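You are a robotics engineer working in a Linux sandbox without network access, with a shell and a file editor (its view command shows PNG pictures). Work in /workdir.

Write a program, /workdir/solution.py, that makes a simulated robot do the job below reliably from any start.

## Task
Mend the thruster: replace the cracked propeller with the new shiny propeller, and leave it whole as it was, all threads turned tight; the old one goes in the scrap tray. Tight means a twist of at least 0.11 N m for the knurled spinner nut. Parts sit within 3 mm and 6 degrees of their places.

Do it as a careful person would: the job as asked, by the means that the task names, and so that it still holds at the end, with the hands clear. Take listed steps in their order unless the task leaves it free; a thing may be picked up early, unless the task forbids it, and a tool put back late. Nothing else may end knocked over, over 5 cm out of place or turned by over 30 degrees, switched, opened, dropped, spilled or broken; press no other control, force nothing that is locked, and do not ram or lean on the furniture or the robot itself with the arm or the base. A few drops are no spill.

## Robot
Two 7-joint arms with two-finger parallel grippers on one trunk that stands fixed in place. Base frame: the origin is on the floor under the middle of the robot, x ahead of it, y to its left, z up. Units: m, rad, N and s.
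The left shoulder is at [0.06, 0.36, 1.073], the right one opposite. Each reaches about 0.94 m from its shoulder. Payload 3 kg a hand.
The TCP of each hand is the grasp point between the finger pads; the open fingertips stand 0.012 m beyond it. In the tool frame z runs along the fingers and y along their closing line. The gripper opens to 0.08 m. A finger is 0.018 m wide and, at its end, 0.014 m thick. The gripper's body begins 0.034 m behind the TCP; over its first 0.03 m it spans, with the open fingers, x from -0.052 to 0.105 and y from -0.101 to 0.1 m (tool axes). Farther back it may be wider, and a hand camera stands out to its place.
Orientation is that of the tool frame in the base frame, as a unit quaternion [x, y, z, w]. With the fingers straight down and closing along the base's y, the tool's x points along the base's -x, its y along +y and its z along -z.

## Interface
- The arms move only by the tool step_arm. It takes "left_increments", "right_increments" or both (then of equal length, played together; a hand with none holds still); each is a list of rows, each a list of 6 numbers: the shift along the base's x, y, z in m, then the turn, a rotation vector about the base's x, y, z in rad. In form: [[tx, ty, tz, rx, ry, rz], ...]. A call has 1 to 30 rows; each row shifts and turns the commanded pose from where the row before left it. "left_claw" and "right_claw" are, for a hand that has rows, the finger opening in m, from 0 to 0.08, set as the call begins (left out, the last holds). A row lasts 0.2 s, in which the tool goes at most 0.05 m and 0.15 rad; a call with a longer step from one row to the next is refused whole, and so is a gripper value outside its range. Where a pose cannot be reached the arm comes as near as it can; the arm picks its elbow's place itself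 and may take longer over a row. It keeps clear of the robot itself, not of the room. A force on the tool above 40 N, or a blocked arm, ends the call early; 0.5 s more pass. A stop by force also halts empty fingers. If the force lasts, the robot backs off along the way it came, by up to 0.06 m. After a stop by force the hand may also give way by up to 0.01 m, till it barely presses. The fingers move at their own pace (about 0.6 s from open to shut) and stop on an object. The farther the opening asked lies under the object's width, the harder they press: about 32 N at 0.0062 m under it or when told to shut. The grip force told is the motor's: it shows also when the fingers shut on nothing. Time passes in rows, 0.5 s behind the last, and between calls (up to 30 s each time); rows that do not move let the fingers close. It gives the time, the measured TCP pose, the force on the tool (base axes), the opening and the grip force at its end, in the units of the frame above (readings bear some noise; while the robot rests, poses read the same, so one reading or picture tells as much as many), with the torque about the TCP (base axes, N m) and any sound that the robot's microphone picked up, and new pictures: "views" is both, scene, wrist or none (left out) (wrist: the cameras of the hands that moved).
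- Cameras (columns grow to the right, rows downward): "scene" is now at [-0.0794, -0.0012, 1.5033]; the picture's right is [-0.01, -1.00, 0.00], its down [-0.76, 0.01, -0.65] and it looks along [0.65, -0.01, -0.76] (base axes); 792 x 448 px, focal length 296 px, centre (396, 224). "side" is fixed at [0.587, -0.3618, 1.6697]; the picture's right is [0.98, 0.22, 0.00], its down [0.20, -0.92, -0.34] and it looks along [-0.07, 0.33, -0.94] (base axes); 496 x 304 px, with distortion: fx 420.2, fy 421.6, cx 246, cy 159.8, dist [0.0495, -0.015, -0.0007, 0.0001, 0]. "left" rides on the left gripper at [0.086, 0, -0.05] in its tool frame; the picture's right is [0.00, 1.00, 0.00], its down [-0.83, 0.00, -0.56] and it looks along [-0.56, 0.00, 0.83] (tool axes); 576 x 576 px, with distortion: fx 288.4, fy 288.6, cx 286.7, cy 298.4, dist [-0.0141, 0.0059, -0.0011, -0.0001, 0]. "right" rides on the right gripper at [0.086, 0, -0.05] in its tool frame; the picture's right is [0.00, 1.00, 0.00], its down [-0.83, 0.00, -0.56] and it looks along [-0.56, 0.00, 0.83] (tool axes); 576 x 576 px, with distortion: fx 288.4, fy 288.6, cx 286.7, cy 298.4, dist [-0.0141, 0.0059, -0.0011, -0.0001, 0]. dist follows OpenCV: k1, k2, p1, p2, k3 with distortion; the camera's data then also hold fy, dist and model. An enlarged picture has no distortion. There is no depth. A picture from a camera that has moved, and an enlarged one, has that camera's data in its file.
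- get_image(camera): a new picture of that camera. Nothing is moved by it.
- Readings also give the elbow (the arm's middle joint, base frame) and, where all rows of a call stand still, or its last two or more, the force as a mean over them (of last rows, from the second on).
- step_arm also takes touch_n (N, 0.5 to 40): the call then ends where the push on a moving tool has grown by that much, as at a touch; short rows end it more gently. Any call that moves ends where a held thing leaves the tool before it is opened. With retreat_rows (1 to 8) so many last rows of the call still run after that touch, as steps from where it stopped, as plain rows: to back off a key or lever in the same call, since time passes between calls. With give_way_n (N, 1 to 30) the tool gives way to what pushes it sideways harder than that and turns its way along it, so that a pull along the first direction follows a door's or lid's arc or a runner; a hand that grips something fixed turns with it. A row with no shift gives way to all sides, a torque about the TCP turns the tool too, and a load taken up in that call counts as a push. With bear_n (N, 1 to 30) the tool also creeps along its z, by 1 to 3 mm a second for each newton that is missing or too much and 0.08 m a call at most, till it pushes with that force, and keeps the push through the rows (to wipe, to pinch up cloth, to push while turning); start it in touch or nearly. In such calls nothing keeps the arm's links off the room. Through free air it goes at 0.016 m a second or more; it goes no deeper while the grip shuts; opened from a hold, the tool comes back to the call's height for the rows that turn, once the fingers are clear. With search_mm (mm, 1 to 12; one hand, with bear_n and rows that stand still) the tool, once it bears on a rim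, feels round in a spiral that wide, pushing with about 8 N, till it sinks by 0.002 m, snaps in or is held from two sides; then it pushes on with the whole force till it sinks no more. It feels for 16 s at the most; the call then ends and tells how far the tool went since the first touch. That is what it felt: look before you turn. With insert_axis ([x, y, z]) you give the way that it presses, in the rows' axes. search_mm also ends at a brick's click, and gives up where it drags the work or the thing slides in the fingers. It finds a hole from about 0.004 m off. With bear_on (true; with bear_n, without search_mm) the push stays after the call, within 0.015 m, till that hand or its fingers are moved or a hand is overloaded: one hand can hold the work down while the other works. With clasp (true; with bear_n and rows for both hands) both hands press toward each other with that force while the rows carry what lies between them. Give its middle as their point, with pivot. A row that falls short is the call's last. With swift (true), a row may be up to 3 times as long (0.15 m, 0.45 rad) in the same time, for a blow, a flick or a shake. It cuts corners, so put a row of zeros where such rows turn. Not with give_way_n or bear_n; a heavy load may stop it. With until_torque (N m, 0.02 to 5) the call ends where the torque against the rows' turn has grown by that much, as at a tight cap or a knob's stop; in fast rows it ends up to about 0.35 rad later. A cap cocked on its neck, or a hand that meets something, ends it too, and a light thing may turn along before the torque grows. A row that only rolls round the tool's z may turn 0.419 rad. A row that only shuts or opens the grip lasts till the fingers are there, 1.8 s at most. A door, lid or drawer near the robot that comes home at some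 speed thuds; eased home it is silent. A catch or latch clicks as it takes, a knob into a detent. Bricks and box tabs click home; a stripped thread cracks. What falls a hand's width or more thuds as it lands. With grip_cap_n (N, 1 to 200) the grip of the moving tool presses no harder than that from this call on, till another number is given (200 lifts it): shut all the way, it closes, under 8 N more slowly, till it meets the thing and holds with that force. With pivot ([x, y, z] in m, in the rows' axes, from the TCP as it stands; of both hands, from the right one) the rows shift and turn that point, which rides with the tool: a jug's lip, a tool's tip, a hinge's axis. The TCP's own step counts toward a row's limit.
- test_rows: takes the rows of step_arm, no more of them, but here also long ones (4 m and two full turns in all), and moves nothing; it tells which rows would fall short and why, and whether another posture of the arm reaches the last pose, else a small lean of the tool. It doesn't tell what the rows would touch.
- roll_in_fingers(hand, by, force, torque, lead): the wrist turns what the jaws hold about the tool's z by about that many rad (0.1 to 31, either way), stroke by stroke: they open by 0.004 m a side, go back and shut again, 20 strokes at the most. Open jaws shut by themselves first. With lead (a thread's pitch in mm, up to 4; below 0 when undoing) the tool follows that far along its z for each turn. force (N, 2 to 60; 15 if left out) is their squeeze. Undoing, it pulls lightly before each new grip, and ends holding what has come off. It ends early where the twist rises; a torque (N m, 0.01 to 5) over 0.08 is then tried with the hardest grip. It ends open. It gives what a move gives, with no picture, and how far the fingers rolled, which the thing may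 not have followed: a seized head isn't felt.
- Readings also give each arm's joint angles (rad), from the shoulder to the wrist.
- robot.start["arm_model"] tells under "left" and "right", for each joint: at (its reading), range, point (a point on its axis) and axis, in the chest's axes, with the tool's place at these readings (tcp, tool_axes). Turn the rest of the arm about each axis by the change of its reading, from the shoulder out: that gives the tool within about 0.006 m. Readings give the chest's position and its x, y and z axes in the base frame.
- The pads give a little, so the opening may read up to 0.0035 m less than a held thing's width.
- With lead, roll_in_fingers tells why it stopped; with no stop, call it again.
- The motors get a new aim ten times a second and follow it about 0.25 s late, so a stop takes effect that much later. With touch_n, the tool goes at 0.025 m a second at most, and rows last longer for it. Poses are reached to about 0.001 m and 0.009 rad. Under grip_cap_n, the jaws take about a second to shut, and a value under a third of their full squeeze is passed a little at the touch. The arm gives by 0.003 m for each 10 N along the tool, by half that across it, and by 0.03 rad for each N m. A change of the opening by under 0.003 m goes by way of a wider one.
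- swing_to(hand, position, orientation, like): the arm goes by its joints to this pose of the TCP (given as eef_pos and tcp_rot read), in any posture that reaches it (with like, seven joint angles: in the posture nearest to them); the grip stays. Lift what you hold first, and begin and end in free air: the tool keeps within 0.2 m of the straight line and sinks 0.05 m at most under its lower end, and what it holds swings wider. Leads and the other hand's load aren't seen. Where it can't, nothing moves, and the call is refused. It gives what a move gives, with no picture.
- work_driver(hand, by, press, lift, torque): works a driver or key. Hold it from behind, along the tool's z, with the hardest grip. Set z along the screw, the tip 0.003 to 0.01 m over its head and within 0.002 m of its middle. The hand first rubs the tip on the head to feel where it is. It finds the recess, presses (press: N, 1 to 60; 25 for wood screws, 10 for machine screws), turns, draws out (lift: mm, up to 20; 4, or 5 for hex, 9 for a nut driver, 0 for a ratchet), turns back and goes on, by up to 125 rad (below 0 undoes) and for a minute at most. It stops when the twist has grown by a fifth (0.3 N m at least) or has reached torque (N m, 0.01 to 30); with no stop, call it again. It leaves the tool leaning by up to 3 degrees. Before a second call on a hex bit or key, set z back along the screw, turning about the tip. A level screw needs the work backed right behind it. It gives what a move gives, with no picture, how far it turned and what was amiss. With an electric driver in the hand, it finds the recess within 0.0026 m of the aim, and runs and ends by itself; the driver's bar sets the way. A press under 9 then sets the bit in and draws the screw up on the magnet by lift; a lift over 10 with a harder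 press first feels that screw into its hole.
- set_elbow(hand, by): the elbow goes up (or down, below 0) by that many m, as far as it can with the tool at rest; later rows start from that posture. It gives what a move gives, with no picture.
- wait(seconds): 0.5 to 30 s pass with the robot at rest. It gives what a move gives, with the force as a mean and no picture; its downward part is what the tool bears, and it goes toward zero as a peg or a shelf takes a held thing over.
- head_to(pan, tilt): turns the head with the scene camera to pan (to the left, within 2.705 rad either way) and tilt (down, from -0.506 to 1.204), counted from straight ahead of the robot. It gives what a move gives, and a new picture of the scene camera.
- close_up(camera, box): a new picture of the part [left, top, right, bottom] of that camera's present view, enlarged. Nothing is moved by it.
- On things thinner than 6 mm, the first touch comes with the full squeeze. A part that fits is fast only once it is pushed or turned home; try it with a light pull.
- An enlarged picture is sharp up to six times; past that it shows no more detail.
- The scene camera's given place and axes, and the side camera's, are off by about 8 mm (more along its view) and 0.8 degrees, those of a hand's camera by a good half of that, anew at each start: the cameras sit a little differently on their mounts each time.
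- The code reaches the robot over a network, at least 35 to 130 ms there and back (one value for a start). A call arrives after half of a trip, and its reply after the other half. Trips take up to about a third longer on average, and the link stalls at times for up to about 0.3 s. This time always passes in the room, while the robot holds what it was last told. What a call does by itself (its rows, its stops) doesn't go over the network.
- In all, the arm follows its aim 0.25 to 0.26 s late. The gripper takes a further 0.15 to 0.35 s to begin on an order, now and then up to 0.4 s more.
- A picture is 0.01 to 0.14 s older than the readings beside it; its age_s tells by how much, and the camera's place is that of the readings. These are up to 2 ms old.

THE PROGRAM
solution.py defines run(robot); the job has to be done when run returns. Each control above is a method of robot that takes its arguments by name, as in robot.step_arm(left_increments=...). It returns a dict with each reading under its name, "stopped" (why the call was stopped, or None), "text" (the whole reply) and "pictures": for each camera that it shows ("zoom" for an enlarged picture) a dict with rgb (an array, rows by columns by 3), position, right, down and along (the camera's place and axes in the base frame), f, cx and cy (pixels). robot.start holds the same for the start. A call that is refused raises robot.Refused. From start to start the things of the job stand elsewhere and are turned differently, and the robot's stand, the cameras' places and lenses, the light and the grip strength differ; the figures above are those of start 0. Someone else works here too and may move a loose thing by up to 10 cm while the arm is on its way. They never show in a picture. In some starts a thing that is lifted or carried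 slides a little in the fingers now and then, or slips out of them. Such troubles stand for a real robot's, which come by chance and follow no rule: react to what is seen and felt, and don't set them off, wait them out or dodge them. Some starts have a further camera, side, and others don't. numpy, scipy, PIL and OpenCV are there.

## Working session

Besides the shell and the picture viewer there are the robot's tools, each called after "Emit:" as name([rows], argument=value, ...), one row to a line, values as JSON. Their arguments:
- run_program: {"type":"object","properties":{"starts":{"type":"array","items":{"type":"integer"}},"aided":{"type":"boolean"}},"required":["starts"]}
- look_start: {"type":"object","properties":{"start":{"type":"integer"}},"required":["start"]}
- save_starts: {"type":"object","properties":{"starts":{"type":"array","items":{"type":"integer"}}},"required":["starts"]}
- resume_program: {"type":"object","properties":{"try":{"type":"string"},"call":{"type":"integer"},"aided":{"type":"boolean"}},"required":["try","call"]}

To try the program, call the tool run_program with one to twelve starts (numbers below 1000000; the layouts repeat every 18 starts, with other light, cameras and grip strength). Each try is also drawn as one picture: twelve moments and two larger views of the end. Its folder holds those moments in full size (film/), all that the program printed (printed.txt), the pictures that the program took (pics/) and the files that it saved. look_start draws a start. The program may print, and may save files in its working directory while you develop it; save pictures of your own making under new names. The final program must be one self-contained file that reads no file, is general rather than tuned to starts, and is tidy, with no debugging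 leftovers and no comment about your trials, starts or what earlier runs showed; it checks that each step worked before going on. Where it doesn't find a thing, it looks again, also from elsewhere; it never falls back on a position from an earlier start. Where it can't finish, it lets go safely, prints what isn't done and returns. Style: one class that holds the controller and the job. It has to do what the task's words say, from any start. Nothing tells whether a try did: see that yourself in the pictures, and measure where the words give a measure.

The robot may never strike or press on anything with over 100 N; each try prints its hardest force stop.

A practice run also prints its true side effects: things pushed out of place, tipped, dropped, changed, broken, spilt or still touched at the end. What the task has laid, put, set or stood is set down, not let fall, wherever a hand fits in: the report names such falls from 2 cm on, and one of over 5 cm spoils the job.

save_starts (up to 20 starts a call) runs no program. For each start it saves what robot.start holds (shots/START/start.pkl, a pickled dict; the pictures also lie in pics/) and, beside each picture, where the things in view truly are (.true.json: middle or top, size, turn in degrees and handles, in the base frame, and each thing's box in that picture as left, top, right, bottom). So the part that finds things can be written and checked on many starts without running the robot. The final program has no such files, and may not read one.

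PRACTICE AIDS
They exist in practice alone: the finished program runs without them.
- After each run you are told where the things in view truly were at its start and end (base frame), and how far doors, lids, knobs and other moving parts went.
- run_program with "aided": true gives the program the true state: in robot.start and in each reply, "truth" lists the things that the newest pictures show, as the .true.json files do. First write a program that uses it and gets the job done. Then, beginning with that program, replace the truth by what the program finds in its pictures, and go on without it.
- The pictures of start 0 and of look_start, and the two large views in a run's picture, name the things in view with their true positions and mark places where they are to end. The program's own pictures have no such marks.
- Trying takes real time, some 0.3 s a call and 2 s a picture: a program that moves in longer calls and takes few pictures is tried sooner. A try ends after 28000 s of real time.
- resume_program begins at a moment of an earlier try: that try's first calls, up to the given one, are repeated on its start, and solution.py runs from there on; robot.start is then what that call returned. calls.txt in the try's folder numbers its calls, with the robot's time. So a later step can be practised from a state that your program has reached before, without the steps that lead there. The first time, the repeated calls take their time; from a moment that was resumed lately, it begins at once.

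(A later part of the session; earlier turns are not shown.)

```bash
cd /workdir; sed -n 420,900p main.py
```

```text
    def edge_pairs(self, name, view, pose, reach, mount=None):
        """Outline points, their normals and the nearest edges of the part's colour, and the share paired."""
        points, normals = self.outline(name, view, pose, mount)
        pixels = self.project(view, points @ pose[1].T + pose[0], mount)
        span = np.clip(reach / self.pixel_size(view, pose[0]), 2, 150)
        steps = np.linspace(-span, span, 2 * int(min(span, 40)) + 1)
        level = self.sample(self.colour_mask(view, COLOURS[name]),
                            pixels[:, None] + normals[:, None] * steps[:, None], outside=np.nan) - 0.5
        leaving = (level[:, :-1] > 0) & (level[:, 1:] <= 0)
        row = np.flatnonzero(leaving.any(axis=1))
        at = np.where(leaving[row], abs(steps[:-1] + steps[1:]), np.inf).argmin(axis=1)
        offset = steps[at] + (steps[1] - steps[0]) * level[row, at] / (level[row, at] - level[row, at + 1])
        edges = pixels[row] + normals[row] * offset[:, None]
        return points[row], normals[row], edges, span, len(row) / max(len(points), 30)

    def fit(self, name, views, pose, spread, reach=0.008, calibrate=False):
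        """Move a pose till its outlines lie on the edges in the views.

        spread says how far it may be off sideways, in height, in tilt and in yaw. Gives the share
        of the outlines that lies on edges, and the pose.
        """
        sideways, height, tilt, yaw = spread
        scale = np.r_[sideways, sideways, height, tilt, tilt, yaw * bool(SYMMETRY[name]),
                      np.repeat(MOUNT_SPREAD, 3) * calibrate, 0.7]

        def unpack(values):
            change = values * scale
            axes = self.rotation(change[3:6]) @ pose[1]
            position = self.middle(name, pose) + change[:3] - axes[:, 2] * HEIGHT[name] / 2
            return (position, axes), self.mount + change[6:12], change[12]

        def misfit(values, pairs):
            (position, axes), mount, blur = unpack(values)
            return np.concatenate([
                ((self.project(view, points @ axes.T + position, mount) - edges) * normals).sum(axis=1) + blur
                for view, (points, normals, edges, _, _) in zip(views, pairs)])

        values, free = np.zeros(13), np.eye(13)[scale > 0]
        for distance in np.geomspace(reach, 0.001, 9):
            current, mount, _ = unpack(values)
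            pairs = [self.edge_pairs(name, view, current, distance, mount) for view in views]
            error = misfit(values, pairs)
            if len(error) < 10:
                return 0.0, pose
            slopes = np.array([(misfit(values + 1e-4 * unit, pairs) - error) / 1e-4 for unit in free])
            spans = np.concatenate([np.full(len(pair[0]), pair[3]) for pair in pairs])
            weighted = slopes * 40 * len(views) / len(error) / (1 + (3 * error / spans) ** 2)
            values -= np.linalg.solve(weighted @ slopes.T + np.eye(len(free)), weighted @ error + free @ values) @ free
        found, self.mount, _ = unpack(values)
        return np.mean([self.edge_pairs(name, view, found, 0.0007)[4] for view in views]), found

    def fit_upright(self, name, views, position, height_spread, tilt_spread=0.0):
        """The best fit of a standing part at any yaw."""
        yaws = np.arange(0, SYMMETRY[name] or 0.1, TURN / 12)
        return max((self.fit(name, views, (position, self.rotation(UP * yaw)),
                             (0.02, height_spread, tilt_spread, 0.4), reach=0.6 * RADIUS[name]) for yaw in yaws),
                   key=lambda result: result[0])

    def fit_tipped(self, name, views, middle):
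        """The best fit of a part that lies any way round."""
        trials = []
        for tilt in np.radians([45, 90, 135, 180]):
            for heading in np.arange(8 if tilt < 3 else 1) * TURN / 8:
                for roll in np.arange(0, SYMMETRY[name] or 0.1, TURN / 8):
                    axes = Rotation.from_euler("ZYZ", [heading, tilt, roll]).as_matrix()
                    start = middle - axes[:, 2] * HEIGHT[name] / 2, axes
                    trials.append(self.fit(name, views, start, (0.02, 0.02, 0.5, 0.5), reach=0.6 * RADIUS[name]))
        return max(trials, key=lambda result: result[0])

    def sightings(self, name, views, heights):
        """Places at these heights over the table where all views show the part's colour, likeliest first."""
        layers = []
        for height in heights:
            plans = [self.sample(self.colour_mask(view, COLOURS[name]),
                                 self.project(view, self.cells + UP * (self.table + height))) for view in views]
            layers.append(cv2.GaussianBlur(np.min(plans, axis=0), (0, 0), 0.6 * RADIUS[name] / MAP_CELL))
        density = np.max(layers, axis=0) * ~self.under_leaflet()
        if self.table_top is not None:
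            density *= self.fill_hull(density.shape, np.argwhere(self.table_top)[:, ::-1])
        peaks = (density == cv2.dilate(density, np.ones((7, 7)))) & (density > 0.1)
        places = self.cells[peaks] + UP * (self.table + np.array(heights)[np.argmax(layers, axis=0)[peaks], None])
        return places[np.argsort(-density[peaks])[:6]]

    def sight_upright(self, name, views, foot):
        """The best fit among all sightings of a part that stands this high over the table."""
        places = self.sightings(name, views, [foot + HEIGHT[name] / 3])
        return max((self.fit_upright(name, views, self.upright(place, foot)[0], 0.02) for place in places),
                   key=lambda result: result[0], default=(0.0, None))

    # ------------------------------------------------------------------ finding the work

    def centre_map(self, place):
        steps = np.arange(-MAP_REACH, MAP_REACH, MAP_CELL)
        self.cells = np.stack(np.meshgrid(steps, steps, [0.0], indexing="ij"), axis=-1)[:, :, 0] + place * FLAT

    def spot_work(self):
        """Find the tray in the head camera, the table's height from its size, and the parts round it."""
        mask = (self.colour_mask(self.scene, COLOURS["tray"]) > 0.5).astype(np.uint8)
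        _, _, stats, centres = cv2.connectedComponentsWithStats(mask)
        for blob in 1 + np.argsort(-stats[1:, cv2.CC_STAT_AREA])[:3]:
            origin, (direction,) = self.rays(self.scene, centres[[blob]])
            slant = abs(direction[2]) / (direction @ self.scene["axes"][2]) ** 3
            place = origin + direction * self.scene["f"] * np.sqrt(0.014 * slant / stats[blob, cv2.CC_STAT_AREA])
            view = self.look(place, 0.12, scene=True)
            score, tray = self.fit_upright("tray", [view], place - UP * HEIGHT["tray"] / 2, 0.1)
            if score < GOOD_FIT:
                continue
            self.table = tray[0][2]
            self.centre_map(tray[0])
            score, guard = self.sight_upright("guard", [self.look(tray[0], 0.3, scene=True)], SEAT["guard"])
            if score < GOOD_FIT - 0.2:
                continue
            self.axis, self.poses = guard[0] * FLAT, {"tray": tray, "guard": guard}
            self.centre_map(self.axis)
            score, new = self.sight_upright("new", [self.look(guard[0], 0.3, scene=True)], 0.0)
            if score > GOOD_FIT - 0.2:
                self.poses["new"] = new
            return True
        return False

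    def park(self, hand):
        """Bring an arm in, high and out of the way."""
        self.use(hand)
        place = self.shoulder() * [1, 0.85, 1] + [0.27, 0, 0.18]
        self.move(place, 0.0, 0.0)

    def choose_arm(self):
        if not self.spot_work():
            self.park("left")
            self.park("right")
            for pan in (0.0, 0.7, -0.7, 1.4, -1.4):
                self.scene = self.as_view(self.robot.head_to(pan=pan, tilt=0.85)["pictures"]["scene"])
                if self.spot_work():
                    break
            else:
                raise RuntimeError("the thruster and the tray are not to be seen")
        places = np.array([pose[0] for pose in self.poses.values()])
        near, far = sorted(("left", "right"), key=lambda hand: (self.apart(places, self.shoulder(hand)) ** 4).sum())
        self.park(far)
        self.use(near)

    def overview(self, aside=0.0):
        """Two wide pictures of the work from high up, a little apart."""
        yaw = self.heading(self.axis - self.shoulder()) + aside
        views = []
        for shift in (-0.06, 0.06):
            place = self.axis + self.rotation(UP * yaw) @ [-0.11, shift, 0]
            self.travel(place, yaw, height=SURVEY_HEIGHT, opening=0.08)
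            self.pause(0.5)
            views.append(self.look())
        return views

    def map_leaflet(self, views):
        """The leaflet is the plane that most of the detail above the table lies on."""
        sift = cv2.SIFT_create(contrastThreshold=0.02)
        (keys_a, marks_a), (keys_b, marks_b) = (
            sift.detectAndCompute(cv2.cvtColor(view["rgb"], cv2.COLOR_RGB2GRAY), None) for view in views)
        matches = cv2.BFMatcher(cv2.NORM_L2, crossCheck=True).match(marks_a, marks_b)
        origin_a, rays_a = self.rays(views[0], np.array([keys_a[match.queryIdx].pt for match in matches]))
        origin_b, rays_b = self.rays(views[1], np.array([keys_b[match.trainIdx].pt for match in matches]))
        across = np.cross(rays_a, rays_b)
        size = np.linalg.norm(across, axis=1) + 1e-9
        depth = (np.cross(origin_b - origin_a, rays_b) * across).sum(axis=1) / size ** 2
        points = origin_a + rays_a * depth[:, None]
        points = points[(abs(across @ (origin_b - origin_a)) / size < 0.003)
                        & (abs(points[:, 2] - self.table - 0.18) < 0.16)
                        & (abs(self.apart(points, self.axis) - 0.23) < 0.17)]
        if len(points) < 15:
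            return
        trios = points[np.random.default_rng(0).integers(len(points), size=(3, 400))]
        normals = np.cross(trios[1] - trios[0], trios[2] - trios[0])
        near = abs(((points[:, None] - trios[0]) * normals).sum(axis=2)) < 0.005 * np.linalg.norm(normals, axis=1)
        points = points[near[:, near.sum(axis=0).argmax()]]
        if len(points) < 15:
            return
        centre = points.mean(axis=0)
        normal = np.linalg.svd(points - centre, full_matrices=False)[2][2]
        along = np.cross(UP, normal) / np.linalg.norm(normal[:2])
        rise = np.cross(normal, along)
        offsets = (points - centre) @ along
        self.leaflet = np.array([centre + along * offset + rise * (height - centre[2]) / rise[2]
                                 for offset in np.arange(offsets.min() - 0.04, offsets.max() + 0.045, 0.012)
                                 for height in np.arange(self.table, points[:, 2].max() + 0.04, 0.01)])

    def map_table(self, views):
        """Mark the cells that have the colour that prevails round the thruster."""
        ring = (abs(self.apart(self.cells, self.axis) - 0.11) < 0.03) & ~self.under_leaflet()
        top = np.zeros(ring.shape, bool)
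        for view in views:
            pixels = self.project(view, self.cells + UP * self.table)
            red, green, blue = (np.log(4 + self.sample(channel, pixels))
                                for channel in cv2.split(cv2.GaussianBlur(view["rgb"].astype(np.float32), (0, 0), 1.2)))
            colour = np.stack([(red - green) / 0.08, (blue - green) / 0.08, green / 0.7], axis=-1)
            hidden = self.fill_hull(view["rgb"].shape[:2], self.project(view, self.leaflet))
            top |= ((np.linalg.norm(colour - np.median(colour[ring], axis=0), axis=-1) < 1)
                    & (self.sample(hidden, pixels) < 0.5))
        _, labels = cv2.connectedComponents(cv2.morphologyEx(top.astype(np.uint8), cv2.MORPH_OPEN, np.ones((3, 3))))
        self.table_top = labels == np.bincount(labels[ring & top]).argmax()

    def feel_knob(self, force):
        """Height of the guard's knob, touched with shut fingers."""
        top = self.axis + UP * (self.table + SEAT["guard"] + HEIGHT["guard"] + FINGERTIP)
        self.travel(self.axis, height=TRAVEL_HEIGHT + 0.015, opening=0.0)
        self.set_fingers(0.0)
        if not self.move(top - UP * 0.018, pace=0.004, touch_n=force):
            raise RuntimeError("the guard's knob is not where it was seen")
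        height = self.tool()[0][2] - FINGERTIP
        self.back_off(0.02)
        return height

    def survey(self):
        """Find the thruster and all round it, and calibrate the hand camera on the guard."""
        self.choose_arm()
        for aside in (0.0, 0.7, -0.7):
            far = self.overview(aside)
            score, guard = self.sight_upright("guard", far, SEAT["guard"])
            if score > GOOD_FIT - 0.15:
                break
        else:
            raise RuntimeError("the hand camera does not find the guard")
        self.poses = {"guard": guard}
        self.axis, self.table = guard[0] * FLAT, guard[0][2] - SEAT["guard"]
        self.map_leaflet(far)

        near = []
        low, high = self.yaw_range(self.axis)
        for yaw in sorted(np.linspace(low + 0.1, high - 0.1, 4), reverse=self.yaw > (low + high) / 2):
            self.travel(self.axis, yaw, height=TRAVEL_HEIGHT + 0.015)
            self.pause(0.5)
            near.append(self.look_at("guard", guard, 0.01))
        for reach in (0.02, 0.005):
            score, guard = self.fit("guard", far + near, guard, (0.01, 0.01, 0, 0.2), reach, calibrate=True)
        if score < GOOD_FIT:
            raise RuntimeError("the pictures of the guard do not agree")
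        self.poses["guard"], self.axis, self.table = guard, guard[0] * FLAT, guard[0][2] - SEAT["guard"]

        self.table = self.feel_knob(3) - HEIGHT["guard"] - SEAT["guard"]
        guard = self.axis + UP * (self.table + SEAT["guard"]), guard[1]
        _, guard = self.fit("guard", far + near, guard, (0.005, 0, 0, 0.1), calibrate=True)
        self.poses["guard"], self.axis = guard, guard[0] * FLAT
        self.first_yaw["guard"] = self.heading(guard[1][:, 0])
        for name in ("old", "nut"):
            self.poses[name] = self.upright(self.axis, SEAT[name])
        self.map_leaflet(far)
        self.map_table(far)
        for name in ("tray", "new"):
            score, pose = self.sight_upright(name, far, 0.0)
            if score > GOOD_FIT:
                self.poses[name] = pose
            else:
                self.find(name)

    def inspect(self, name, middle, thorough):
        """Look at one place from two sides; the pose of the part there, or None."""
        place = middle * FLAT
        outward = place - self.shoulder() * FLAT
        place = place - outward * max(0.0, 1 - (WRIST_REACH - 0.02) / np.linalg.norm(outward))
        low, high = self.yaw_range(place)
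        first = np.clip(self.yaw, low, high) if self.apart(place, middle) < 0.01 else self.heading(outward) - 0.6
        views = []
        for yaw in (first, first + (1.2 if first < (low + high) / 2 else -1.2)):
            self.travel(place, yaw, opening=0.08)
            self.pause(0.5)
            views.append(self.look(middle, np.hypot(RADIUS[name], HEIGHT[name] / 2) + 0.02))
        score, pose = self.fit_upright(name, views, middle - UP * HEIGHT[name] / 2, 0.01, 0.15)
        if score < 0.85 and thorough and name != "tray":
            score, pose = max((score, pose), self.fit_tipped(name, views, middle), key=lambda result: result[0])
        if score < (GOOD_FIT if thorough else GOOD_FIT + 0.1):
            return None
        if name in ("old", "new"):
            blades = np.array([piece.mean(axis=0) + 0.7 * (piece - piece.mean(axis=0))
                               for piece in self.shapes[name][1:]]) @ pose[1].T + pose[0]
            marks = np.mean([self.sample(self.colour_mask(view, [VERDIGRIS]), self.project(view, blades))
                             for view in views])
            if (marks > 0.02) != (name == "old"):
                return None
        return pose

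    def find(self, name):
        """The pose of a loose part: where it was last, else wherever a search shows it."""
        pose = name in self.poses and self.inspect(name, self.middle(name, self.poses[name]), False)
        for aside in (0.0, 0.9, -0.9, 0.0):
            if pose:
                break
            places = self.sightings(name, self.overview(aside), np.arange(0.01, 0.1, 0.01))
            if name in self.poses:
                places = sorted(places, key=lambda place: self.apart(place, self.poses[name][0]) > 0.15)
            for place in places[:3]:
                pose = pose or self.inspect(name, place, True)
        if not pose:
            raise RuntimeError(f"the {LABEL[name]} is nowhere to be seen")
        if name in self.poses and SYMMETRY[name]:
            alike = [pose[1] @ self.rotation(UP * turn) for turn in np.arange(0, TURN - 0.1, SYMMETRY[name])]
            pose = pose[0], max(alike, key=lambda axes: np.trace(axes.T @ self.poses[name][1]))
        self.poses[name] = pose
        return pose

    # ------------------------------------------------------------------ handling parts

    def grip_pose(self, name, pose, axes):
        """Where the TCP goes to grip a part with these tool axes, the fingertips off the table."""
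        position = pose[0] + pose[1][:, 2] * GRIP_HEIGHT[name] - PAD_DEPTH * axes[:, 2]
        tips = position[2] + FINGERTIP * axes[2, 2] - 0.009 * abs(axes[2, 0])
        return position + axes[:, 2] * max(0.0, self.table + 0.0015 - tips) / axes[2, 2]

    def plan_grip(self, name, pose):
        """Position, yaw and lean of the hand that grips the part most nearly along its axis."""
        axis = pose[1][:, 2]
        yaws = np.arange(-TURN, TURN, TURN / 36)
        if self.tilt(pose) > 0.15:
            yaws = self.heading(axis) + np.arange(-3, 4) * TURN / 2
        options = []
        for yaw in yaws:
            for lean in np.radians(np.arange(-50, 51, 5)):
                axes = self.attitude(yaw, lean)
                askew = np.arccos(np.clip(-axes[:, 2] @ axis, -1, 1))
                options.append((10 * askew, self.grip_pose(name, pose, axes), yaw, lean))
        return self.best_hand_pose(options, name)

    def approach(self, name, pose):
        """Bring the open fingers round the part; False if it is no longer where it was seen."""
        position, yaw, lean = self.plan_grip(name, pose)
        axes = self.attitude(yaw, lean)
        above = position - 0.03 * axes[:, 2]
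        self.travel(above, yaw, lean, max(TRAVEL_HEIGHT, above[2] - self.table), GRIP_WIDTH[name] + 0.02)
        self.go(above, pace=0.025)
        for depth in (0.0, None):
            self.pause(1.0)
            if not self.on_thruster(name, pose):
                score, seen = self.fit(name, [self.look_at(name, pose)], pose, (0.005, 0.0003, 0.005, 0.1), 0.005)
                if score < GOOD_FIT - 0.1 or self.apart(seen[0], pose[0]) > 0.004:
                    return False
                self.poses[name] = pose = seen
                position = self.grip_pose(name, pose, axes)
            if depth is not None and self.move(position, pace=0.006, touch_n=6) \
                    and np.linalg.norm(self.aim - position) > 0.003:
                raise RuntimeError(f"the fingers met something beside the {LABEL[name]}")
        self.move(position, yaw, lean)
        self.settle()
        return True

    def pick(self, name, pose):
        """Grip a part and note how it sits in the hand."""
        for _ in range(4):
            if self.approach(name, pose):
                break
            self.back_off()
            self.pause(2.0)
            pose = self.find(name)
        else:
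            raise RuntimeError(f"the {LABEL[name]} does not stay put")
        self.grasp(name)
        self.note_grip(self.poses[name])

    def note_grip(self, pose):
        position, axes = self.tool()
        self.in_hand = (pose[0] - position) @ axes, axes.T @ pose[1]

    def held_pose(self):
        position, axes = self.tool()
        return position + axes @ self.in_hand[0], axes @ self.in_hand[1]

    def check_grip(self):
        """Look how the held part sits now, since it may have slid."""
        self.pause(0.5)
        pose = self.held_pose()
        score, seen = self.fit(self.held, [self.look_at(self.held, pose)], pose, (0.0007, 0.004, 0.03, 0.1))
        if score > GOOD_FIT - 0.2:
            self.note_grip(seen)
        return self.held_pose()

    def hang(self):
        """How far the held part reaches under the TCP."""
        return self.tool()[0][2] - self.points(self.held, self.held_pose())[:, 2].min()

    def plan_placing(self, place, height, yaw=None):
        """Hand pose that stands the held part there as upright as it can, turned to yaw if one is given."""
        name, (offset, held_axes) = self.held, self.in_hand
        turns, unturned = np.arange(-36, 37) * TURN / 36, self.yaw
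        if yaw is not None:
            turns, unturned = np.arange(-6, 7) * SYMMETRY[name], yaw - self.heading(FINGERS_DOWN @ held_axes[:, 0])
        level = np.arctan2(held_axes[0, 2], -held_axes[2, 2])
        level = self.wrap(level) if abs(level) > 0.04 else 0.0
        options = []
        for lean in [np.clip(level, -0.9, 0.9), *np.radians(np.arange(-50, 51, 5))]:
            axes = self.attitude(0.0, lean)
            depth = self.points(name, (axes @ offset, axes @ held_axes))[:, 2].min()
            for turn in turns:
                position = place * FLAT - self.attitude(unturned + turn, lean) @ offset * FLAT
                cost = 10 * abs(lean - level) + 0.4 * (name == "guard") * abs(self.wrap(turn))
                options.append((cost, position + UP * (self.table + height - depth), unturned + turn, lean))
        return self.best_hand_pose(options, name)

    def carry(self, place, height, yaw=None):
        """Take the held part over everything to above this place; gives the hand pose that sets it there."""
        position, hand_yaw, lean = self.plan_placing(place, height, yaw)
        obstacles = self.obstacles()
        way = np.linspace(self.aim, position, 12)[:, None]
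        below = obstacles[self.apart(obstacles, way).min(axis=0) < RADIUS[self.held] + 0.012]
        top = below[:, 2].max(initial=self.table) - self.table
        self.travel(position, hand_yaw, lean, top + self.hang() + 0.014)
        self.check_grip()
        return self.plan_placing(place, height, yaw)

    def set_down(self, place, height=0.0):
        """Carry the held part there, lower it till it touches and let go."""
        name = self.held
        position, yaw, lean = self.carry(place, height)
        self.go(position * FLAT + UP * self.aim[2], yaw, lean)
        self.go(position + UP * min(0.018, self.aim[2] - position[2]), pace=0.02)
        touched = self.move(position - UP * 0.006, pace=0.004, touch_n=3)
        if not touched or abs(self.aim[2] - position[2]) > 0.003:
            lowest = self.points(name, self.check_grip())[:, 2].min()
            if lowest > self.table + height + 0.005:
                raise RuntimeError(f"the {LABEL[name]} did not come down on its place")
        self.poses[name] = self.held_pose()
        self.release(name)
        self.back_off()

    def fetch(self, name):
        """Take a part in hand along its axis; one that has tipped or is hard to get at is first stood elsewhere."""
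        for _ in range(4):
            pose = self.poses[name]
            self.pick(name, pose if self.on_thruster(name, pose) else self.find(name))
            if self.in_hand[1][2, 2] < -np.cos(0.08):
                return
            self.set_down(self.free_spot(name))
        raise RuntimeError(f"the {LABEL[name]} cannot be stood upright")

    def hold_over_shaft(self, name, height, yaw=None):
        """Hold the part straight above the shaft; gives the TCP's position with the part at this height."""
        position, hand_yaw, lean = self.carry(self.axis, height, yaw)
        if abs(lean) > 0.12 or abs(self.in_hand[1][1, 2]) > 0.06:
            raise RuntimeError(f"the {LABEL[name]} has tilted in the fingers")
        self.go(position * FLAT + UP * self.aim[2], hand_yaw, lean)
        self.settle()
        return position

    def thread_on(self, name, height, yaw=None):
        """Lower the held part over the shaft's tip till it rests at this height."""
        for attempt in range(3):
            position = self.hold_over_shaft(name, height, yaw)
            over_tip = position + UP * (SHAFT_TIP - height)
            self.go(over_tip + UP * 0.004, pace=0.01)
            self.settle()
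            self.move(position - UP * 0.004, pace=0.003, touch_n=5)
            if attempt and self.aim[2] > position[2] + 0.0018:
                self.step([np.zeros(6)] * 3, bear_n=8, search_mm=4)
                self.take_pose_as_aim(self.yaw)
            pose = self.check_grip()
            if pose[0][2] < self.table + height + 0.0018:
                return
            self.go(over_tip + UP * 0.01, pace=0.01)
        raise RuntimeError(f"the {LABEL[name]} does not go onto the shaft")

    # ------------------------------------------------------------------ the nut

    def regrip_nut(self, yaw, height):
        """Take a fresh grip on the nut, whose foot is so high over the table, and feel where the axis is."""
        self.release("nut")
        self.poses["nut"] = self.upright(self.axis, height)
        position = self.grip_pose("nut", self.poses["nut"], FINGERS_DOWN)
        if np.linalg.norm(position - self.aim) > 0.004 or self.lean:
            self.move(position, lean=0.0, pace=0.01, touch_n=8)
        self.move(position, yaw, turn=0.4)
        self.settle()
        self.grasp("nut")
        position, axes = self.tool()
        closing = axes[:, 1] * FLAT
        self.axis = self.axis + 0.6 * closing * ((position + PAD_DEPTH * axes[:, 2] - self.axis) @ closing)

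    def turn_nut(self, yaw, turn=0.3, **options):
        """Turn the gripped nut, following its thread; gives the stop and the height that it gained."""
        start = self.yaw
        stopped = self.move(self.aim + UP * THREAD_PITCH * (yaw - start) / TURN, yaw, turn=turn, **options)
        return stopped, THREAD_PITCH * (self.yaw - start) / TURN

    def unscrew_nut(self):
        """Undo the nut stroke by stroke, till a light pull lifts it."""
        low, high = self.yaw_range(self.axis)
```

```bash
cd /workdir; cat mk.sh; cat tmp/debug.py; cat tmp/ed.py; cat tmp/show.py; ls tmp; ls runs 2>/dev/null || ls -d */
```

```text
#!/bin/bash
# mk.sh [stop_after] : solution.py = program + development wrapper
cd /workdir; cat main.py tmp/debug.py > solution.py; echo "STOP_AFTER = '$1'" >> solution.py; python -m py_compile solution.py && echo built


# ---- development wrapper ----
import pickle, time, traceback
_Base = ThrusterRepair
np.set_printoptions(suppress=True, linewidth=200)
class ThrusterRepair(_Base):
    def __init__(s, robot):
        s.f = open('log.txt', 'w'); s.T = {}; s.fits = []; s.nv = 0; s.depth = 0; s.views = []
        super().__init__(robot); s.truth(robot.start)
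    def say(s, *a): print('%6.1f' % s.reading['time'], *a, file=s.f, flush=True)
    def truth(s, o):
        for t in o.get('truth', []):
            if 'centre' in t:
                k = [n for w, n in (('shiny', 'new'), ('cracked', 'old'), ('nut', 'nut'), ('guard', 'guard'), ('tray', 'tray'), ('leaflet', 'leaflet')) if w in t['name']]
                if k: s.T[k[0]] = t
    def tr(s, name, pose):
        t = s.T.get(name)
        if not t or pose is None: return ''
        c = s.middle(name, pose); e = c - t['centre']
        if name in ('old', 'new'): e = e + _Base.rotation(UP * np.radians(t['yaw'])) @ [0.006, 0, 0]
        return 'err %s dyaw %.0f ttilt %s' % (np.round(e * 1000, 1), np.degrees(s.wrap(s.heading(pose[1][:, 0]) - np.radians(t['yaw']), SYMMETRY[name] or 1e-9)), t['tilt'])
    def ps(s, pose): return 'None' if not pose else '%s tilt %.0f yaw %.0f' % (np.round(pose[0], 4), np.degrees(s.tilt(pose)), np.degrees(s.heading(pose[1][:, 0])))
    def step(s, rows, opening=None, **o):
        r = super().step(rows, opening, **o); s.truth(s.reading); t = s.reading['text'].split('\n')
        ex = [l[:60] for l in t if l.startswith('heard') or 'short' in l or 'search' in l or 'felt' in l]
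        d = np.sum(rows, 0)
        s.say(' m%d' % len(rows), s.read('eef_pos'), 'y%.0f' % np.degrees(s.heading(s.tool()[1][:, 1]) - TURN / 4), 'F', np.round(s.read('contact_force')).astype(int), 'M', s.read('moment')[2], 'w', s.read('gripper_width'), {k: v for k, v in o.items() if 'incr' not in k and 'claw' not in k} or '', (r or '')[r.find(':') + 2:][:48] if r else '', ex or '')
        return r
    def look(s, *a, **k):
        v = super().look(*a, **k); v['id'] = s.nv; s.nv += 1; s.views.append(v); return v
    def note(s, tag, name, views, r):
        s.say(tag, name, [v.get('id') for v in views], '%.2f' % r[0], s.ps(r[1]), s.tr(name, r[1]))
        s.fits.append((tag, name, [v.get('id') for v in views], r[0], r[1], s.mount.copy(), s.T.get(name)))
    def fit(s, name, views, *a, **k):
        r = super().fit(name, views, *a, **k)
        if not s.depth: s.note('FIT', name, views, r)
        if k.get('calibrate'): s.say('MOUNT', np.round(s.mount * 1000, 1))
        return r
    def nested(s, fn, tag, name, views, *a):
        s.depth += 1; t = time.process_time(); r = fn(name, views, *a); s.depth -= 1
        s.note(tag + '(%.0fs)' % (time.process_time() - t), name, views, r); return r
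    def fit_upright(s, *a): return s.nested(super().fit_upright, 'UPR', *a)
    def fit_tipped(s, *a): return s.nested(super().fit_tipped, 'TIP', *a)
    def free_spot(s, name):
        p = super().free_spot(name); s.say('SPOT', name, np.round(p, 3)); return p
    def regrip_nut(s, yaw, h):
        super().regrip_nut(yaw, h); s.say('AXIS', np.round(s.axis[:2], 4), 'h %.4f' % h, s.T.get('nut', {}).get('centre', ''), s.T.get('nut', {}).get('yaw', ''))
    def attempt(s, step):
        s.say('STEP', getattr(step, '__name__', ''), 'table', s.table, 'axis', s.axis)
        def w():
            try: step()
            except Exception as e: s.say('TROUBLE', e); raise
        r = super().attempt(w)
        return r and not (STOP_AFTER and step.__name__ == STOP_AFTER)
    def run(s):
        try: super().run()
        except Exception: print(traceback.format_exc()[-700:])
        V = [dict({k: x for k, x in v.items() if k not in ('rgb', 'masks')}, png=cv2.imencode('.png', v['rgb'])[1].tobytes()) for v in s.views]
        pickle.dump(dict(views=V, fits=s.fits, state={k: getattr(s, k) for k in ('table', 'axis', 'cells', 'table_top', 'leaflet', 'poses', 'mount', 'hand')}, T=s.T), open('dump.pkl', 'wb'))
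class Ed:
    def __init__(s,f='/workdir/main.py'): s.f=f; s.s=open(f).read()
    def __call__(s,a,b):
        assert s.s.count(a)==1,(s.s.count(a),a)
        s.s=s.s.replace(a,b)
    def between(s,a,b,new):
        assert s.s.count(a)==1,(s.s.count(a),a); i=s.s.index(a); j=s.s.index(b,i+len(a)); s.s=s.s[:i]+new+s.s[j:]
    def save(s): open(s.f,'w').write(s.s)
import sys,pickle; sys.path.insert(0,'/workdir'); sys.path.insert(0,'/workdir/tmp')
from main import *; from sheet import sheet
def restore(run):
    D=pickle.load(open(f'/workdir/runs/{run}/dump.pkl','rb')); j=ThrusterRepair.__new__(ThrusterRepair); j.shapes=j.build_shapes(); j.held=None
    for k,v in D['state'].items(): setattr(j,k,v)
    j.shoulder=lambda hand=None:np.array([0.06,0.36 if j.hand=='left' else -0.36,1.073])
    for v in D['views']: v['rgb']=cv2.imdecode(np.frombuffer(v['png'],np.uint8),1); v['masks']={}
    return j,D
def overlay(j,name,v,pose,mask=False):
    im=v['rgb'].copy()
    if mask: im[j.colour_mask(v,COLOURS[name])>0.5]//=2; im[...,2][j.colour_mask(v,COLOURS[name])>0.5]=255
    if pose is not None:
        P,_=j.outline(name,v,pose)
        for u in j.project(v,P@pose[1].T+pose[0]).round().astype(int).tolist(): cv2.circle(im,tuple(u),1,(0,255,0),-1)
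    return im
if __name__=='__main__':
    # show.py size cols run:view[:m] ...  (best fit that used this view)
    ims=[];lab=[];cache={}
    for a in sys.argv[3:]:
        run,ids,*m=a.split(':')
        if run not in cache: cache[run]=restore(run)
        j,D=cache[run]
        for i in map(int,ids.split(',')):
            F=[f for f in D['fits'] if i in f[2]]; v=D['views'][i]
            if F: f=max(F,key=lambda f:f[3]); j.mount=f[5]; ims.append(overlay(j,f[1],v,f[4],bool(m))); lab.append(f'{run[4:]} {i} {f[1]} {f[3]:.2f}')
            else: ims.append(v['rgb']); lab.append(f'{run[4:]} {i}')
    sheet(ims,'/workdir/tmp/sheet.png',int(sys.argv[2]),int(sys.argv[1]),lab)
base.py
collect.py
debug.py
ed.py
fitlib.py
geo.npy
geo.py
geo2.py
ims.pkl
m1.png
m2.png
maps.py
mont.py
off.py
scenes0.png
scenes1.png
scenes2.png
sheet.png
sheet.py
show.py
sl.py
sum.py
tray.py
002_start0
003_start0
004_start0
005_start0
006_start0
007_start0
008_start0
009_start0
010_start0
011_start1
011_start10
011_start11
011_start12
011_start2
011_start3
011_start4
011_start5
011_start6
011_start7
011_start8
011_start9
012_start6
012_start9
013_start1
013_start10
013_start13
013_start15
013_start16
013_start9
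014_start0
014_start13
014_start9
015_start0
015_start13
015_start9
```

```bash
cd /workdir; sed -n 897,1050p main.py
```

```text
    def unscrew_nut(self):
        """Undo the nut stroke by stroke, till a light pull lifts it."""
        low, high = self.yaw_range(self.axis)
        height = max(SEAT["nut"], self.poses["nut"][0][2] - self.table)
        self.travel(self.axis, opening=GRIP_WIDTH["nut"] + 0.015)
        for stroke in range(16):
            self.regrip_nut(low + 0.1 * (stroke % 2), height)
            _, gained = self.turn_nut(high)
            height = min(height + gained, SEAT["nut"] + THREAD_LENGTH)
            if height > SEAT["nut"] + THREAD_LENGTH / 2:
                self.note_grip(self.upright(self.axis, height))
                rest = self.aim
                if not self.move(rest + UP * 0.005, pace=0.0025, touch_n=5):
                    return
                self.move(rest)
        raise RuntimeError("the nut does not come off")

    def screw_nut(self, height):
        """Run the nut down from this height over the table and tighten it."""
        low, high = self.yaw_range(self.axis)
        for _ in range(14):
            stopped, gained = self.turn_nut(low, until_torque=0.1)
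            height = max(height + gained, SEAT["nut"])
            if stopped:
                height = self.nut_height(height)
                if height < SEAT["nut"] + 0.0012 and self.tighten_nut(high):
                    return
            self.regrip_nut(high, height)
        raise RuntimeError("the nut does not run down its thread")

    def nut_height(self, expected):
        self.release("nut")
        self.pause(0.5)
        pose = self.upright(self.axis, expected)
        score, seen = self.fit("nut", [self.look_at("nut", pose)], pose, (0.0002, 0.004, 0, 0))
        if score < GOOD_FIT - 0.1:
            raise RuntimeError("the nut is not on the shaft")
        return seen[0][2] - self.table

    def tighten_nut(self, yaw):
        """Turn slowly till the twist is there, twice, so that a jolt is not taken for it."""
        for _ in range(2):
            self.regrip_nut(yaw, SEAT["nut"])
            stopped, _ = self.turn_nut(yaw - 1.2, turn=0.04, until_torque=TIGHT)
            if not stopped or "torque" not in stopped:
                return False
        return True

    # ------------------------------------------------------------------ the job

    def take_off(self, name):
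        """Take a part off the thruster and stand it on the table."""
        pose = self.poses[name]
        if name == "nut" and self.on_thruster(name, pose):
            self.unscrew_nut()
        else:
            self.fetch(name)
        self.set_down(self.free_spot(name))

    def scrap_old_propeller(self):
        self.find("tray")
        if "new" not in self.first_yaw:
            self.travel(self.axis)
            self.pause(0.5)
            views = [self.look_at("old", self.poses["old"])]
            _, pose = max((self.fit("old", views, self.upright(self.axis, SEAT["old"], yaw), (0.0003, 0, 0, 0.3))
                           for yaw in np.arange(6) * TURN / 18), key=lambda result: result[0])
            self.poses["old"], self.first_yaw["new"] = pose, self.heading(pose[1][:, 0])
        self.fetch("old")
        self.set_down(self.poses["tray"][0], TRAY_FLOOR)
        if not self.is_scrapped():
            raise RuntimeError("the cracked propeller is not in the tray")

    def is_scrapped(self):
        tray, old = self.find("tray"), self.find("old")
        offset = (old[0] - tray[0]) @ tray[1]
        return abs(offset[:2]).max() < 0.025 and self.points("old", old)[:, 2].min() < self.table + 0.01

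    def fit_new_propeller(self):
        self.fetch("new")
        self.thread_on("new", SEAT["new"], self.first_yaw["new"])
        self.poses["new"] = self.held_pose()
        self.release("new")
        self.back_off()

    def refit_nut(self):
        start = SEAT["nut"] + THREAD_LENGTH
        self.fetch("nut")
        self.thread_on("nut", start)
        self.regrip_nut(self.yaw_range(self.axis)[1], start)
        self.screw_nut(start)
        self.poses["nut"] = self.upright(self.axis, SEAT["nut"])
        self.release("nut")
        self.back_off()

    def refit_guard(self):
        self.fetch("guard")
        position = self.hold_over_shaft("guard", SEAT["guard"], self.first_yaw["guard"])
        self.move(position - UP * 0.008, pace=0.004, touch_n=10)
        pose = self.check_grip()
        if pose[0][2] > self.table + SEAT["guard"] + 0.004:
            raise RuntimeError("the guard does not go onto its seat")
        self.poses["guard"] = pose
        self.release("guard")
        self.back_off()
        if abs(self.feel_knob(12) - HEIGHT["guard"] - SEAT["guard"] - self.table) > 0.001:
            raise RuntimeError("the guard is not home")

    def let_go(self):
        """Stand whatever is held on the table and take the hand up."""
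        try:
            if self.held and not self.on_thruster(self.held, self.held_pose()):
                self.set_down(self.free_spot(self.held))
        except RuntimeError as trouble:
            print(f"Trouble while letting go: {trouble}")
        if self.held:
            self.release(self.held)
        self.back_off()

    def attempt(self, step):
        for _ in range(5):
            try:
                step()
                return True
            except (RuntimeError, self.robot.Refused) as trouble:
                print(f"Trouble: {trouble}")
                if self.axis is None:
                    return False
                self.let_go()
        return False

    def run(self):
        steps = [
            ("find the thruster", self.survey),
            ("take off the guard", lambda: self.take_off("guard")),
            ("take off the nut", lambda: self.take_off("nut")),
            ("put the cracked propeller in the scrap tray", self.scrap_old_propeller),
            ("fit the new propeller", self.fit_new_propeller),
            ("screw the nut on tight", self.refit_nut),
            ("snap the guard back on", self.refit_guard),
        ]
        for index, (_, step) in enumerate(steps):
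            if not self.attempt(step):
                print("Not done: " + "; ".join(words for words, _ in steps[index:]))
                break
        else:
            print("The thruster is mended.")
        if self.axis is not None:
            self.move(self.aim * FLAT + UP * (self.table + SURVEY_HEIGHT), opening=0.08)


def run(robot):
    ThrusterRepair(robot).run()
```

```bash
cd /workdir; ls runs/015_start13; cat runs/015_start13/printed.txt | cut -c1-300; grep -n "STEP refit_nut" -A 200 runs/015_start13/log.txt | cut -c1-190 | tail -110
```

```text
calls.txt
dump.pkl
film
film.png
log.txt
pics
printed.txt
solution.py
Trouble: the cracked propeller is nowhere to be seen
Trouble: the cracked propeller is nowhere to be seen
The thruster is mended.
399- 682.3  m1 [ 0.6363 -0.0003  0.8536] y-260 F [ 0  1 -1] M 0.0 w 0.0216   
400- 683.4  m2 [0.6364 0.0002 0.8422] y-260 F [-1  1  1] M 0.02 w 0.0216   
401- 684.8  m4 [0.6365 0.     0.8354] y-260 F [0 0 0] M 0.01 w 0.0216 {'touch_n': 5} the force on the tool changed by as much as was  
402- 685.9 FIT nut [111] 0.77 [0.6361 0.0003 0.8213] tilt 2 yaw -1 err [ 0.2 -0.1  1.3] dyaw -0 ttilt 0
403- 687.3  m1 [0.6365 0.0001 0.8354] y-261 F [0 0 0] M 0.0 w 0.0375   
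404- 689.1  m6 [ 0.6365 -0.0004  0.8344] y-144 F [-1  0  0] M -0.01 w 0.0375   
405- 690.3  m1 [ 0.6362 -0.0002  0.8341] y-144 F [0 0 0] M 0.03 w 0.0219   
406- 690.3 AXIS [ 0.6364 -0.0001] h 0.0800 [0.636, 0.0, 0.831] -152.0
407- 694.9  m16 [ 0.6366 -0.0003  0.8332] y-60 F [ 0  0 -3] M -0.04 w 0.0219 {'until_torque': 0.1}  
408- 696.6  m1 [ 0.6364 -0.0002  0.8344] y-60 F [0 0 0] M 0.02 w 0.0379   
409- 699.9  m13 [0.6358 0.0001 0.8338] y-144 F [0 0 0] M -0.02 w 0.0379   
410- 700.7  m1 [0.6358 0.     0.8337] y-145 F [-1  0  0] M 0.0 w 0.0379   
411- 701.5  m1 [0.637  0.0002 0.8335] y-145 F [ 0  0 -1] M -0.01 w 0.0379   
412- 702.3  m1 [ 0.6371 -0.0009  0.8336] y-145 F [1 0 0] M -0.01 w 0.0379   
413- 703.2  m1 [0.6358 0.0002 0.8327] y-145 F [0 0 0] M 0.01 w 0.0379   
414- 704.4  m1 [0.6359 0.0001 0.8326] y-145 F [0 1 0] M 0.07 w 0.0219   
415- 704.4 AXIS [0.6363 0.0001] h 0.0792 [0.636, 0.0, 0.831] -68.0
416- 709.1  m17 [ 0.6367 -0.0003  0.8319] y-59 F [ 1  0 -2] M -0.01 w 0.0218 {'until_torque': 0.1}  
417- 711.1  m1 [ 0.6362 -0.0001  0.8326] y-59 F [0 1 0] M -0.02 w 0.0378   
418- 714.3  m13 [0.6364 0.0002 0.8329] y-144 F [0 0 0] M 0.01 w 0.0378   
419- 715.1  m1 [ 0.6365 -0.0002  0.8328] y-145 F [0 0 0] M -0.01 w 0.0378   
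420- 716.4  m1 [0.6365 0.     0.8329] y-145 F [1 1 0] M 0.01 w 0.0215   
421- 716.4 AXIS [0.6364 0.    ] h 0.0785 [0.636, 0.0, 0.83] 17.0
422- 720.4  m17 [0.6364 0.     0.8322] y-60 F [0 0 0] M -0.05 w 0.0214 {'until_torque': 0.1}  
423- 721.6  m1 [0.6364 0.     0.8322] y-60 F [0 0 0] M -0.04 w 0.0378   
424- 724.8  m13 [0.6358 0.0002 0.833 ] y-145 F [-1  0  0] M 0.03 w 0.0378   
425- 725.6  m1 [0.636  0.0003 0.832 ] y-145 F [-1  1  1] M 0.0 w 0.0378   
426- 726.5  m1 [0.6368 0.0004 0.8319] y-145 F [-1 -1  0] M -0.04 w 0.0378   
427- 727.3  m1 [ 0.636  -0.0008  0.8308] y-145 F [0 0 0] M -0.05 w 0.0378   
428- 728.1  m1 [0.6368 0.0001 0.8316] y-145 F [0 0 0] M -0.02 w 0.0378   
429- 729.3  m1 [ 0.6363 -0.      0.8319] y-145 F [-1  1 -1] M -0.02 w 0.0221   
430- 729.3 AXIS [0.6364 0.    ] h 0.0777 [0.636, 0.0, 0.829] 103.0
431- 734.1  m17 [ 0.6363 -0.      0.8312] y-60 F [ 1  1 -2] M 0.0 w 0.0221 {'until_torque': 0.1}  
432- 735.8  m1 [0.6365 0.0002 0.8318] y-60 F [ 0 -1  0] M 0.02 w 0.0379   
433- 739.0  m13 [0.6366 0.0004 0.832 ] y-144 F [0 0 0] M -0.02 w 0.0379   
434- 739.9  m1 [ 0.6369 -0.001   0.8318] y-145 F [0 0 0] M 0.02 w 0.0379   
435- 740.7  m1 [0.636 0.    0.831] y-145 F [0 0 0] M 0.02 w 0.0379   
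436- 741.9  m1 [ 0.6361 -0.0002  0.8309] y-145 F [0 0 0] M -0.01 w 0.0221   
437- 741.9 AXIS [0.6364 0.    ] h 0.0769 [0.636, 0.0, 0.828] -172.0
438- 745.9  m17 [ 0.6365 -0.0003  0.8302] y-60 F [ 1 -3  1] M -0.06 w 0.0221 {'until_torque': 0.1}  
439- 747.1  m1 [0.6362 0.0005 0.8303] y-60 F [0 0 1] M 0.02 w 0.0385   
440- 750.4  m13 [0.6361 0.0009 0.8307] y-144 F [0 0 0] M 0.02 w 0.0385   
441- 751.2  m1 [0.6363 0.0001 0.8306] y-145 F [0 0 0] M 0.02 w 0.0385   
442- 752.5  m1 [0.6365 0.     0.8306] y-145 F [ 0 -1  0] M 0.01 w 0.0221   
443- 752.5 AXIS [ 0.6364 -0.    ] h 0.0762 [0.636, 0.0, 0.827] -86.0
444- 756.5  m17 [0.6364 0.     0.8296] y-60 F [ 1  2 -1] M -0.02 w 0.0221 {'until_torque': 0.1}  
445- 757.7  m1 [0.6364 0.     0.8295] y-60 F [ 0 -1  1] M 0.03 w 0.038   
446- 761.0  m13 [ 0.6363 -0.0001  0.8296] y-145 F [0 0 0] M -0.03 w 0.038   
447- 762.3  m1 [0.6362 0.0001 0.8296] y-145 F [-1  0  0] M 0.01 w 0.0219   
448- 762.3 AXIS [0.6363 0.0001] h 0.0754 [0.636, 0.0, 0.827] -2.0
449- 767.1  m17 [ 0.6364 -0.0002  0.8292] y-60 F [ 0  0 -2] M -0.03 w 0.0219 {'until_torque': 0.1}  
450- 769.1  m1 [ 0.6365 -0.0003  0.8302] y-60 F [0 0 0] M -0.03 w 0.0378   
451- 772.3  m13 [0.636  0.0002 0.8304] y-144 F [0 0 0] M -0.01 w 0.0378   
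452- 773.1  m1 [ 0.6367 -0.0002  0.8289] y-145 F [-1  0  0] M -0.01 w 0.0378   
453- 773.9  m1 [ 0.6367 -0.0003  0.8289] y-145 F [-1 -1  0] M 0.02 w 0.0378   
454- 774.8  m1 [ 0.636  -0.0003  0.8289] y-145 F [0 0 1] M 0.05 w 0.0378   
455- 775.6  m1 [ 0.6357 -0.0002  0.8289] y-144 F [ 0  0 -1] M 0.01 w 0.0378   
456- 776.8  m1 [0.6367 0.0002 0.8289] y-144 F [0 0 0] M 0.02 w 0.0218   
457- 776.8 AXIS [0.6364 0.    ] h 0.0747 [0.636, 0.0, 0.826] 83.0
458- 780.5  m17 [0.636  0.0001 0.8285] y-10 F [-2  1  0] M 0.05 w 0.0217 {'until_torque': 0.1} the torque grew by the amount asked; the command 
459- 781.7  m1 [0.636  0.0001 0.8285] y-10 F [0 1 0] M -0.01 w 0.0378   
460- 782.8 FIT nut [112] 0.96 [ 0.6363 -0.0005  0.815 ] tilt 0 yaw 0 err [ 0.3 -0.5  1. ] dyaw -0 ttilt 0
461- 783.7  m1 [0.636  0.0001 0.8285] y-10 F [-1 -1  0] M 0.01 w 0.0378   
462- 786.3  m10 [0.6358 0.0001 0.8274] y-144 F [0 1 0] M -0.03 w 0.0378   
463- 787.1  m1 [0.636  0.0003 0.8284] y-145 F [1 0 0] M 0.02 w 0.0378   
464- 788.0  m1 [0.6371 0.0001 0.8273] y-145 F [-1  0 -1] M -0.04 w 0.0378   
465- 788.8  m1 [ 0.636  -0.0006  0.8284] y-145 F [0 0 0] M -0.03 w 0.0378   
466- 789.6  m1 [0.636  0.0003 0.8272] y-145 F [0 0 0] M 0.01 w 0.0378   
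467- 791.0  m1 [0.6363 0.     0.8273] y-145 F [ 1 -1  0] M 0.03 w 0.0224   
468- 791.0 AXIS [0.6364 0.    ] h 0.0740 [0.636, 0.0, 0.825] -144.0
469- 792.0  m30 [0.6363 0.     0.8273] y-146 F [0 0 0] M -0.09 w 0.0224 {'until_torque': 0.16} the torque grew by the amount asked; the command 
470- 793.2  m1 [0.6363 0.     0.8273] y-146 F [0 0 0] M 0.0 w 0.0383   
471- 794.0  m1 [ 0.6361 -0.0001  0.8283] y-145 F [-1  0  0] M -0.03 w 0.0383   
472- 795.2  m1 [ 0.6361 -0.0002  0.8283] y-145 F [ 0 -1  0] M -0.03 w 0.0218   
473- 795.2 AXIS [0.6364 0.    ] h 0.0740 [0.636, 0.0, 0.825] -146.0
474- 796.3  m30 [ 0.6361 -0.0002  0.8283] y-146 F [0 0 0] M -0.21 w 0.0218 {'until_torque': 0.16} the torque grew by the amount asked; the command 
475- 797.5  m1 [ 0.6361 -0.0002  0.8283] y-146 F [1 1 0] M -0.01 w 0.0383   
476- 798.5  m2 [ 0.6361 -0.0002  0.8639] y-146 F [ 0  0 -1] M 0.03 w 0.0383   
477- 798.5 STEP refit_guard table 0.7404999999999999 axis [0.63636867 0.00001687 0.        ]
478- 799.5  m2 [ 0.6364 -0.0002  0.8915] y-146 F [ 1 -1  0] M -0.02 w 0.0383   
479- 801.1  m5 [ 0.7185 -0.1377  0.8918] y-158 F [0 0 0] M -0.05 w 0.0794   
480- 804.9  m9 [ 0.7179 -0.1379  0.8903] y-226 F [0 0 0] M -0.03 w 0.0794   
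481- 806.0 UPR(0s) guard [113, 114] 0.95 [ 0.7166 -0.1375  0.7402] tilt 0 yaw 41 err [-0.4 -0.6  0.7] dyaw 0 ttilt 0
482- 807.7  m3 [ 0.717  -0.1379  0.8911] y-250 F [0 1 0] M -0.01 w 0.0449   
483- 808.7  m2 [ 0.7169 -0.1376  0.8503] y-249 F [-1  0  1] M 0.02 w 0.0449   
484- 810.3 FIT guard [115] 0.93 [ 0.7164 -0.1375  0.7402] tilt 0 yaw 41 err [-0.6 -0.6  0.7] dyaw 0 ttilt 0
485- 812.3  m6 [ 0.7168 -0.1383  0.8199] y-249 F [0 0 1] M 0.01 w 0.0449 {'touch_n': 6}  
486- 814.0 FIT guard [116] 0.83 [ 0.7164 -0.1377  0.7403] tilt 0 yaw 41 err [-0.6 -0.7  0.8] dyaw 0 ttilt 0
487- 815.0  m1 [ 0.7169 -0.1383  0.8201] y-249 F [-1  0  0] M 0.0 w 0.0449   
488- 815.8  m1 [ 0.7162 -0.1371  0.8202] y-250 F [1 1 1] M -0.01 w 0.0449   
489- 816.6  m1 [ 0.7159 -0.138   0.8201] y-250 F [0 1 0] M 0.05 w 0.0449   
490- 817.5  m1 [ 0.7166 -0.1373  0.8208] y-250 F [0 0 0] M 0.02 w 0.0449   
491- 818.3  m1 [ 0.7165 -0.1384  0.8208] y-250 F [0 0 0] M -0.02 w 0.0449   
492- 819.8  m1 [ 0.7163 -0.1382  0.8208] y-250 F [1 0 1] M -0.01 w 0.0247   
493- 821.6  m6 [ 0.7156 -0.1379  0.932 ] y-250 F [ 0 -1  0] M 0.01 w 0.0243   
494- 823.8  m4 [ 0.6365 -0.0018  0.9313] y-246 F [0 0 0] M 0.03 w 0.0243   
495- 824.9 FIT guard [117] 0.78 [ 0.6363 -0.0013  0.8515] tilt 1 yaw 45 err [ 0.5 -0.9  1. ] dyaw -0 ttilt 0
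496- 826.7  m1 [ 0.6375 -0.0006  0.9318] y-246 F [ 0 -1  0] M 0.01 w 0.0243   
497- 827.6  m1 [0.6367 0.0004 0.932 ] y-246 F [ 1  0 -1] M 0.04 w 0.0243   
498- 828.4  m1 [ 0.6368 -0.0007  0.9308] y-246 F [0 1 0] M -0.02 w 0.0243   
499- 833.0  m20 [ 0.6367 -0.0005  0.8609] y-246 F [-1  0  0] M 0.01 w 0.0243 {'touch_n': 10} the force on the tool changed by as much as was  ['heard: snap']
500- 834.1 FIT guard [118] 0.62 [ 0.636  -0.0004  0.7806] tilt 1 yaw 45 err [ 0.4 -0.6  0.1] dyaw -0 ttilt 0
501- 835.5  m1 [ 0.6367 -0.0005  0.8609] y-246 F [0 0 0] M 0.01 w 0.0402   
502- 836.6  m2 [ 0.6367 -0.0012  0.8957] y-246 F [0 1 0] M 0.0 w 0.0402   
503- 837.4  m1 [ 0.6364 -0.0015  0.905 ] y-246 F [0 0 0] M 0.0 w 0.0402   
504- 838.6  m1 [0.6365 0.0002 0.9054] y-246 F [0 0 0] M -0.02 w 0.0002   
505- 839.5  m1 [0.6365 0.0002 0.9054] y-246 F [ 0  0 -1] M 0.01 w 0.0002   
506- 842.2  m12 [0.6368 0.0002 0.8774] y-246 F [ 0 -1  0] M -0.02 w 0.0002 {'touch_n': 12} the force on the tool changed by as much as was  
507- 843.2  m2 [0.6364 0.     0.8968] y-246 F [-1  0  0] M 0.0 w 0.0002   
508- 845.0  m6 [ 0.6369 -0.0012  1.1209] y-246 F [ 0 -1  0] M 0.01 w 0.0802   
```

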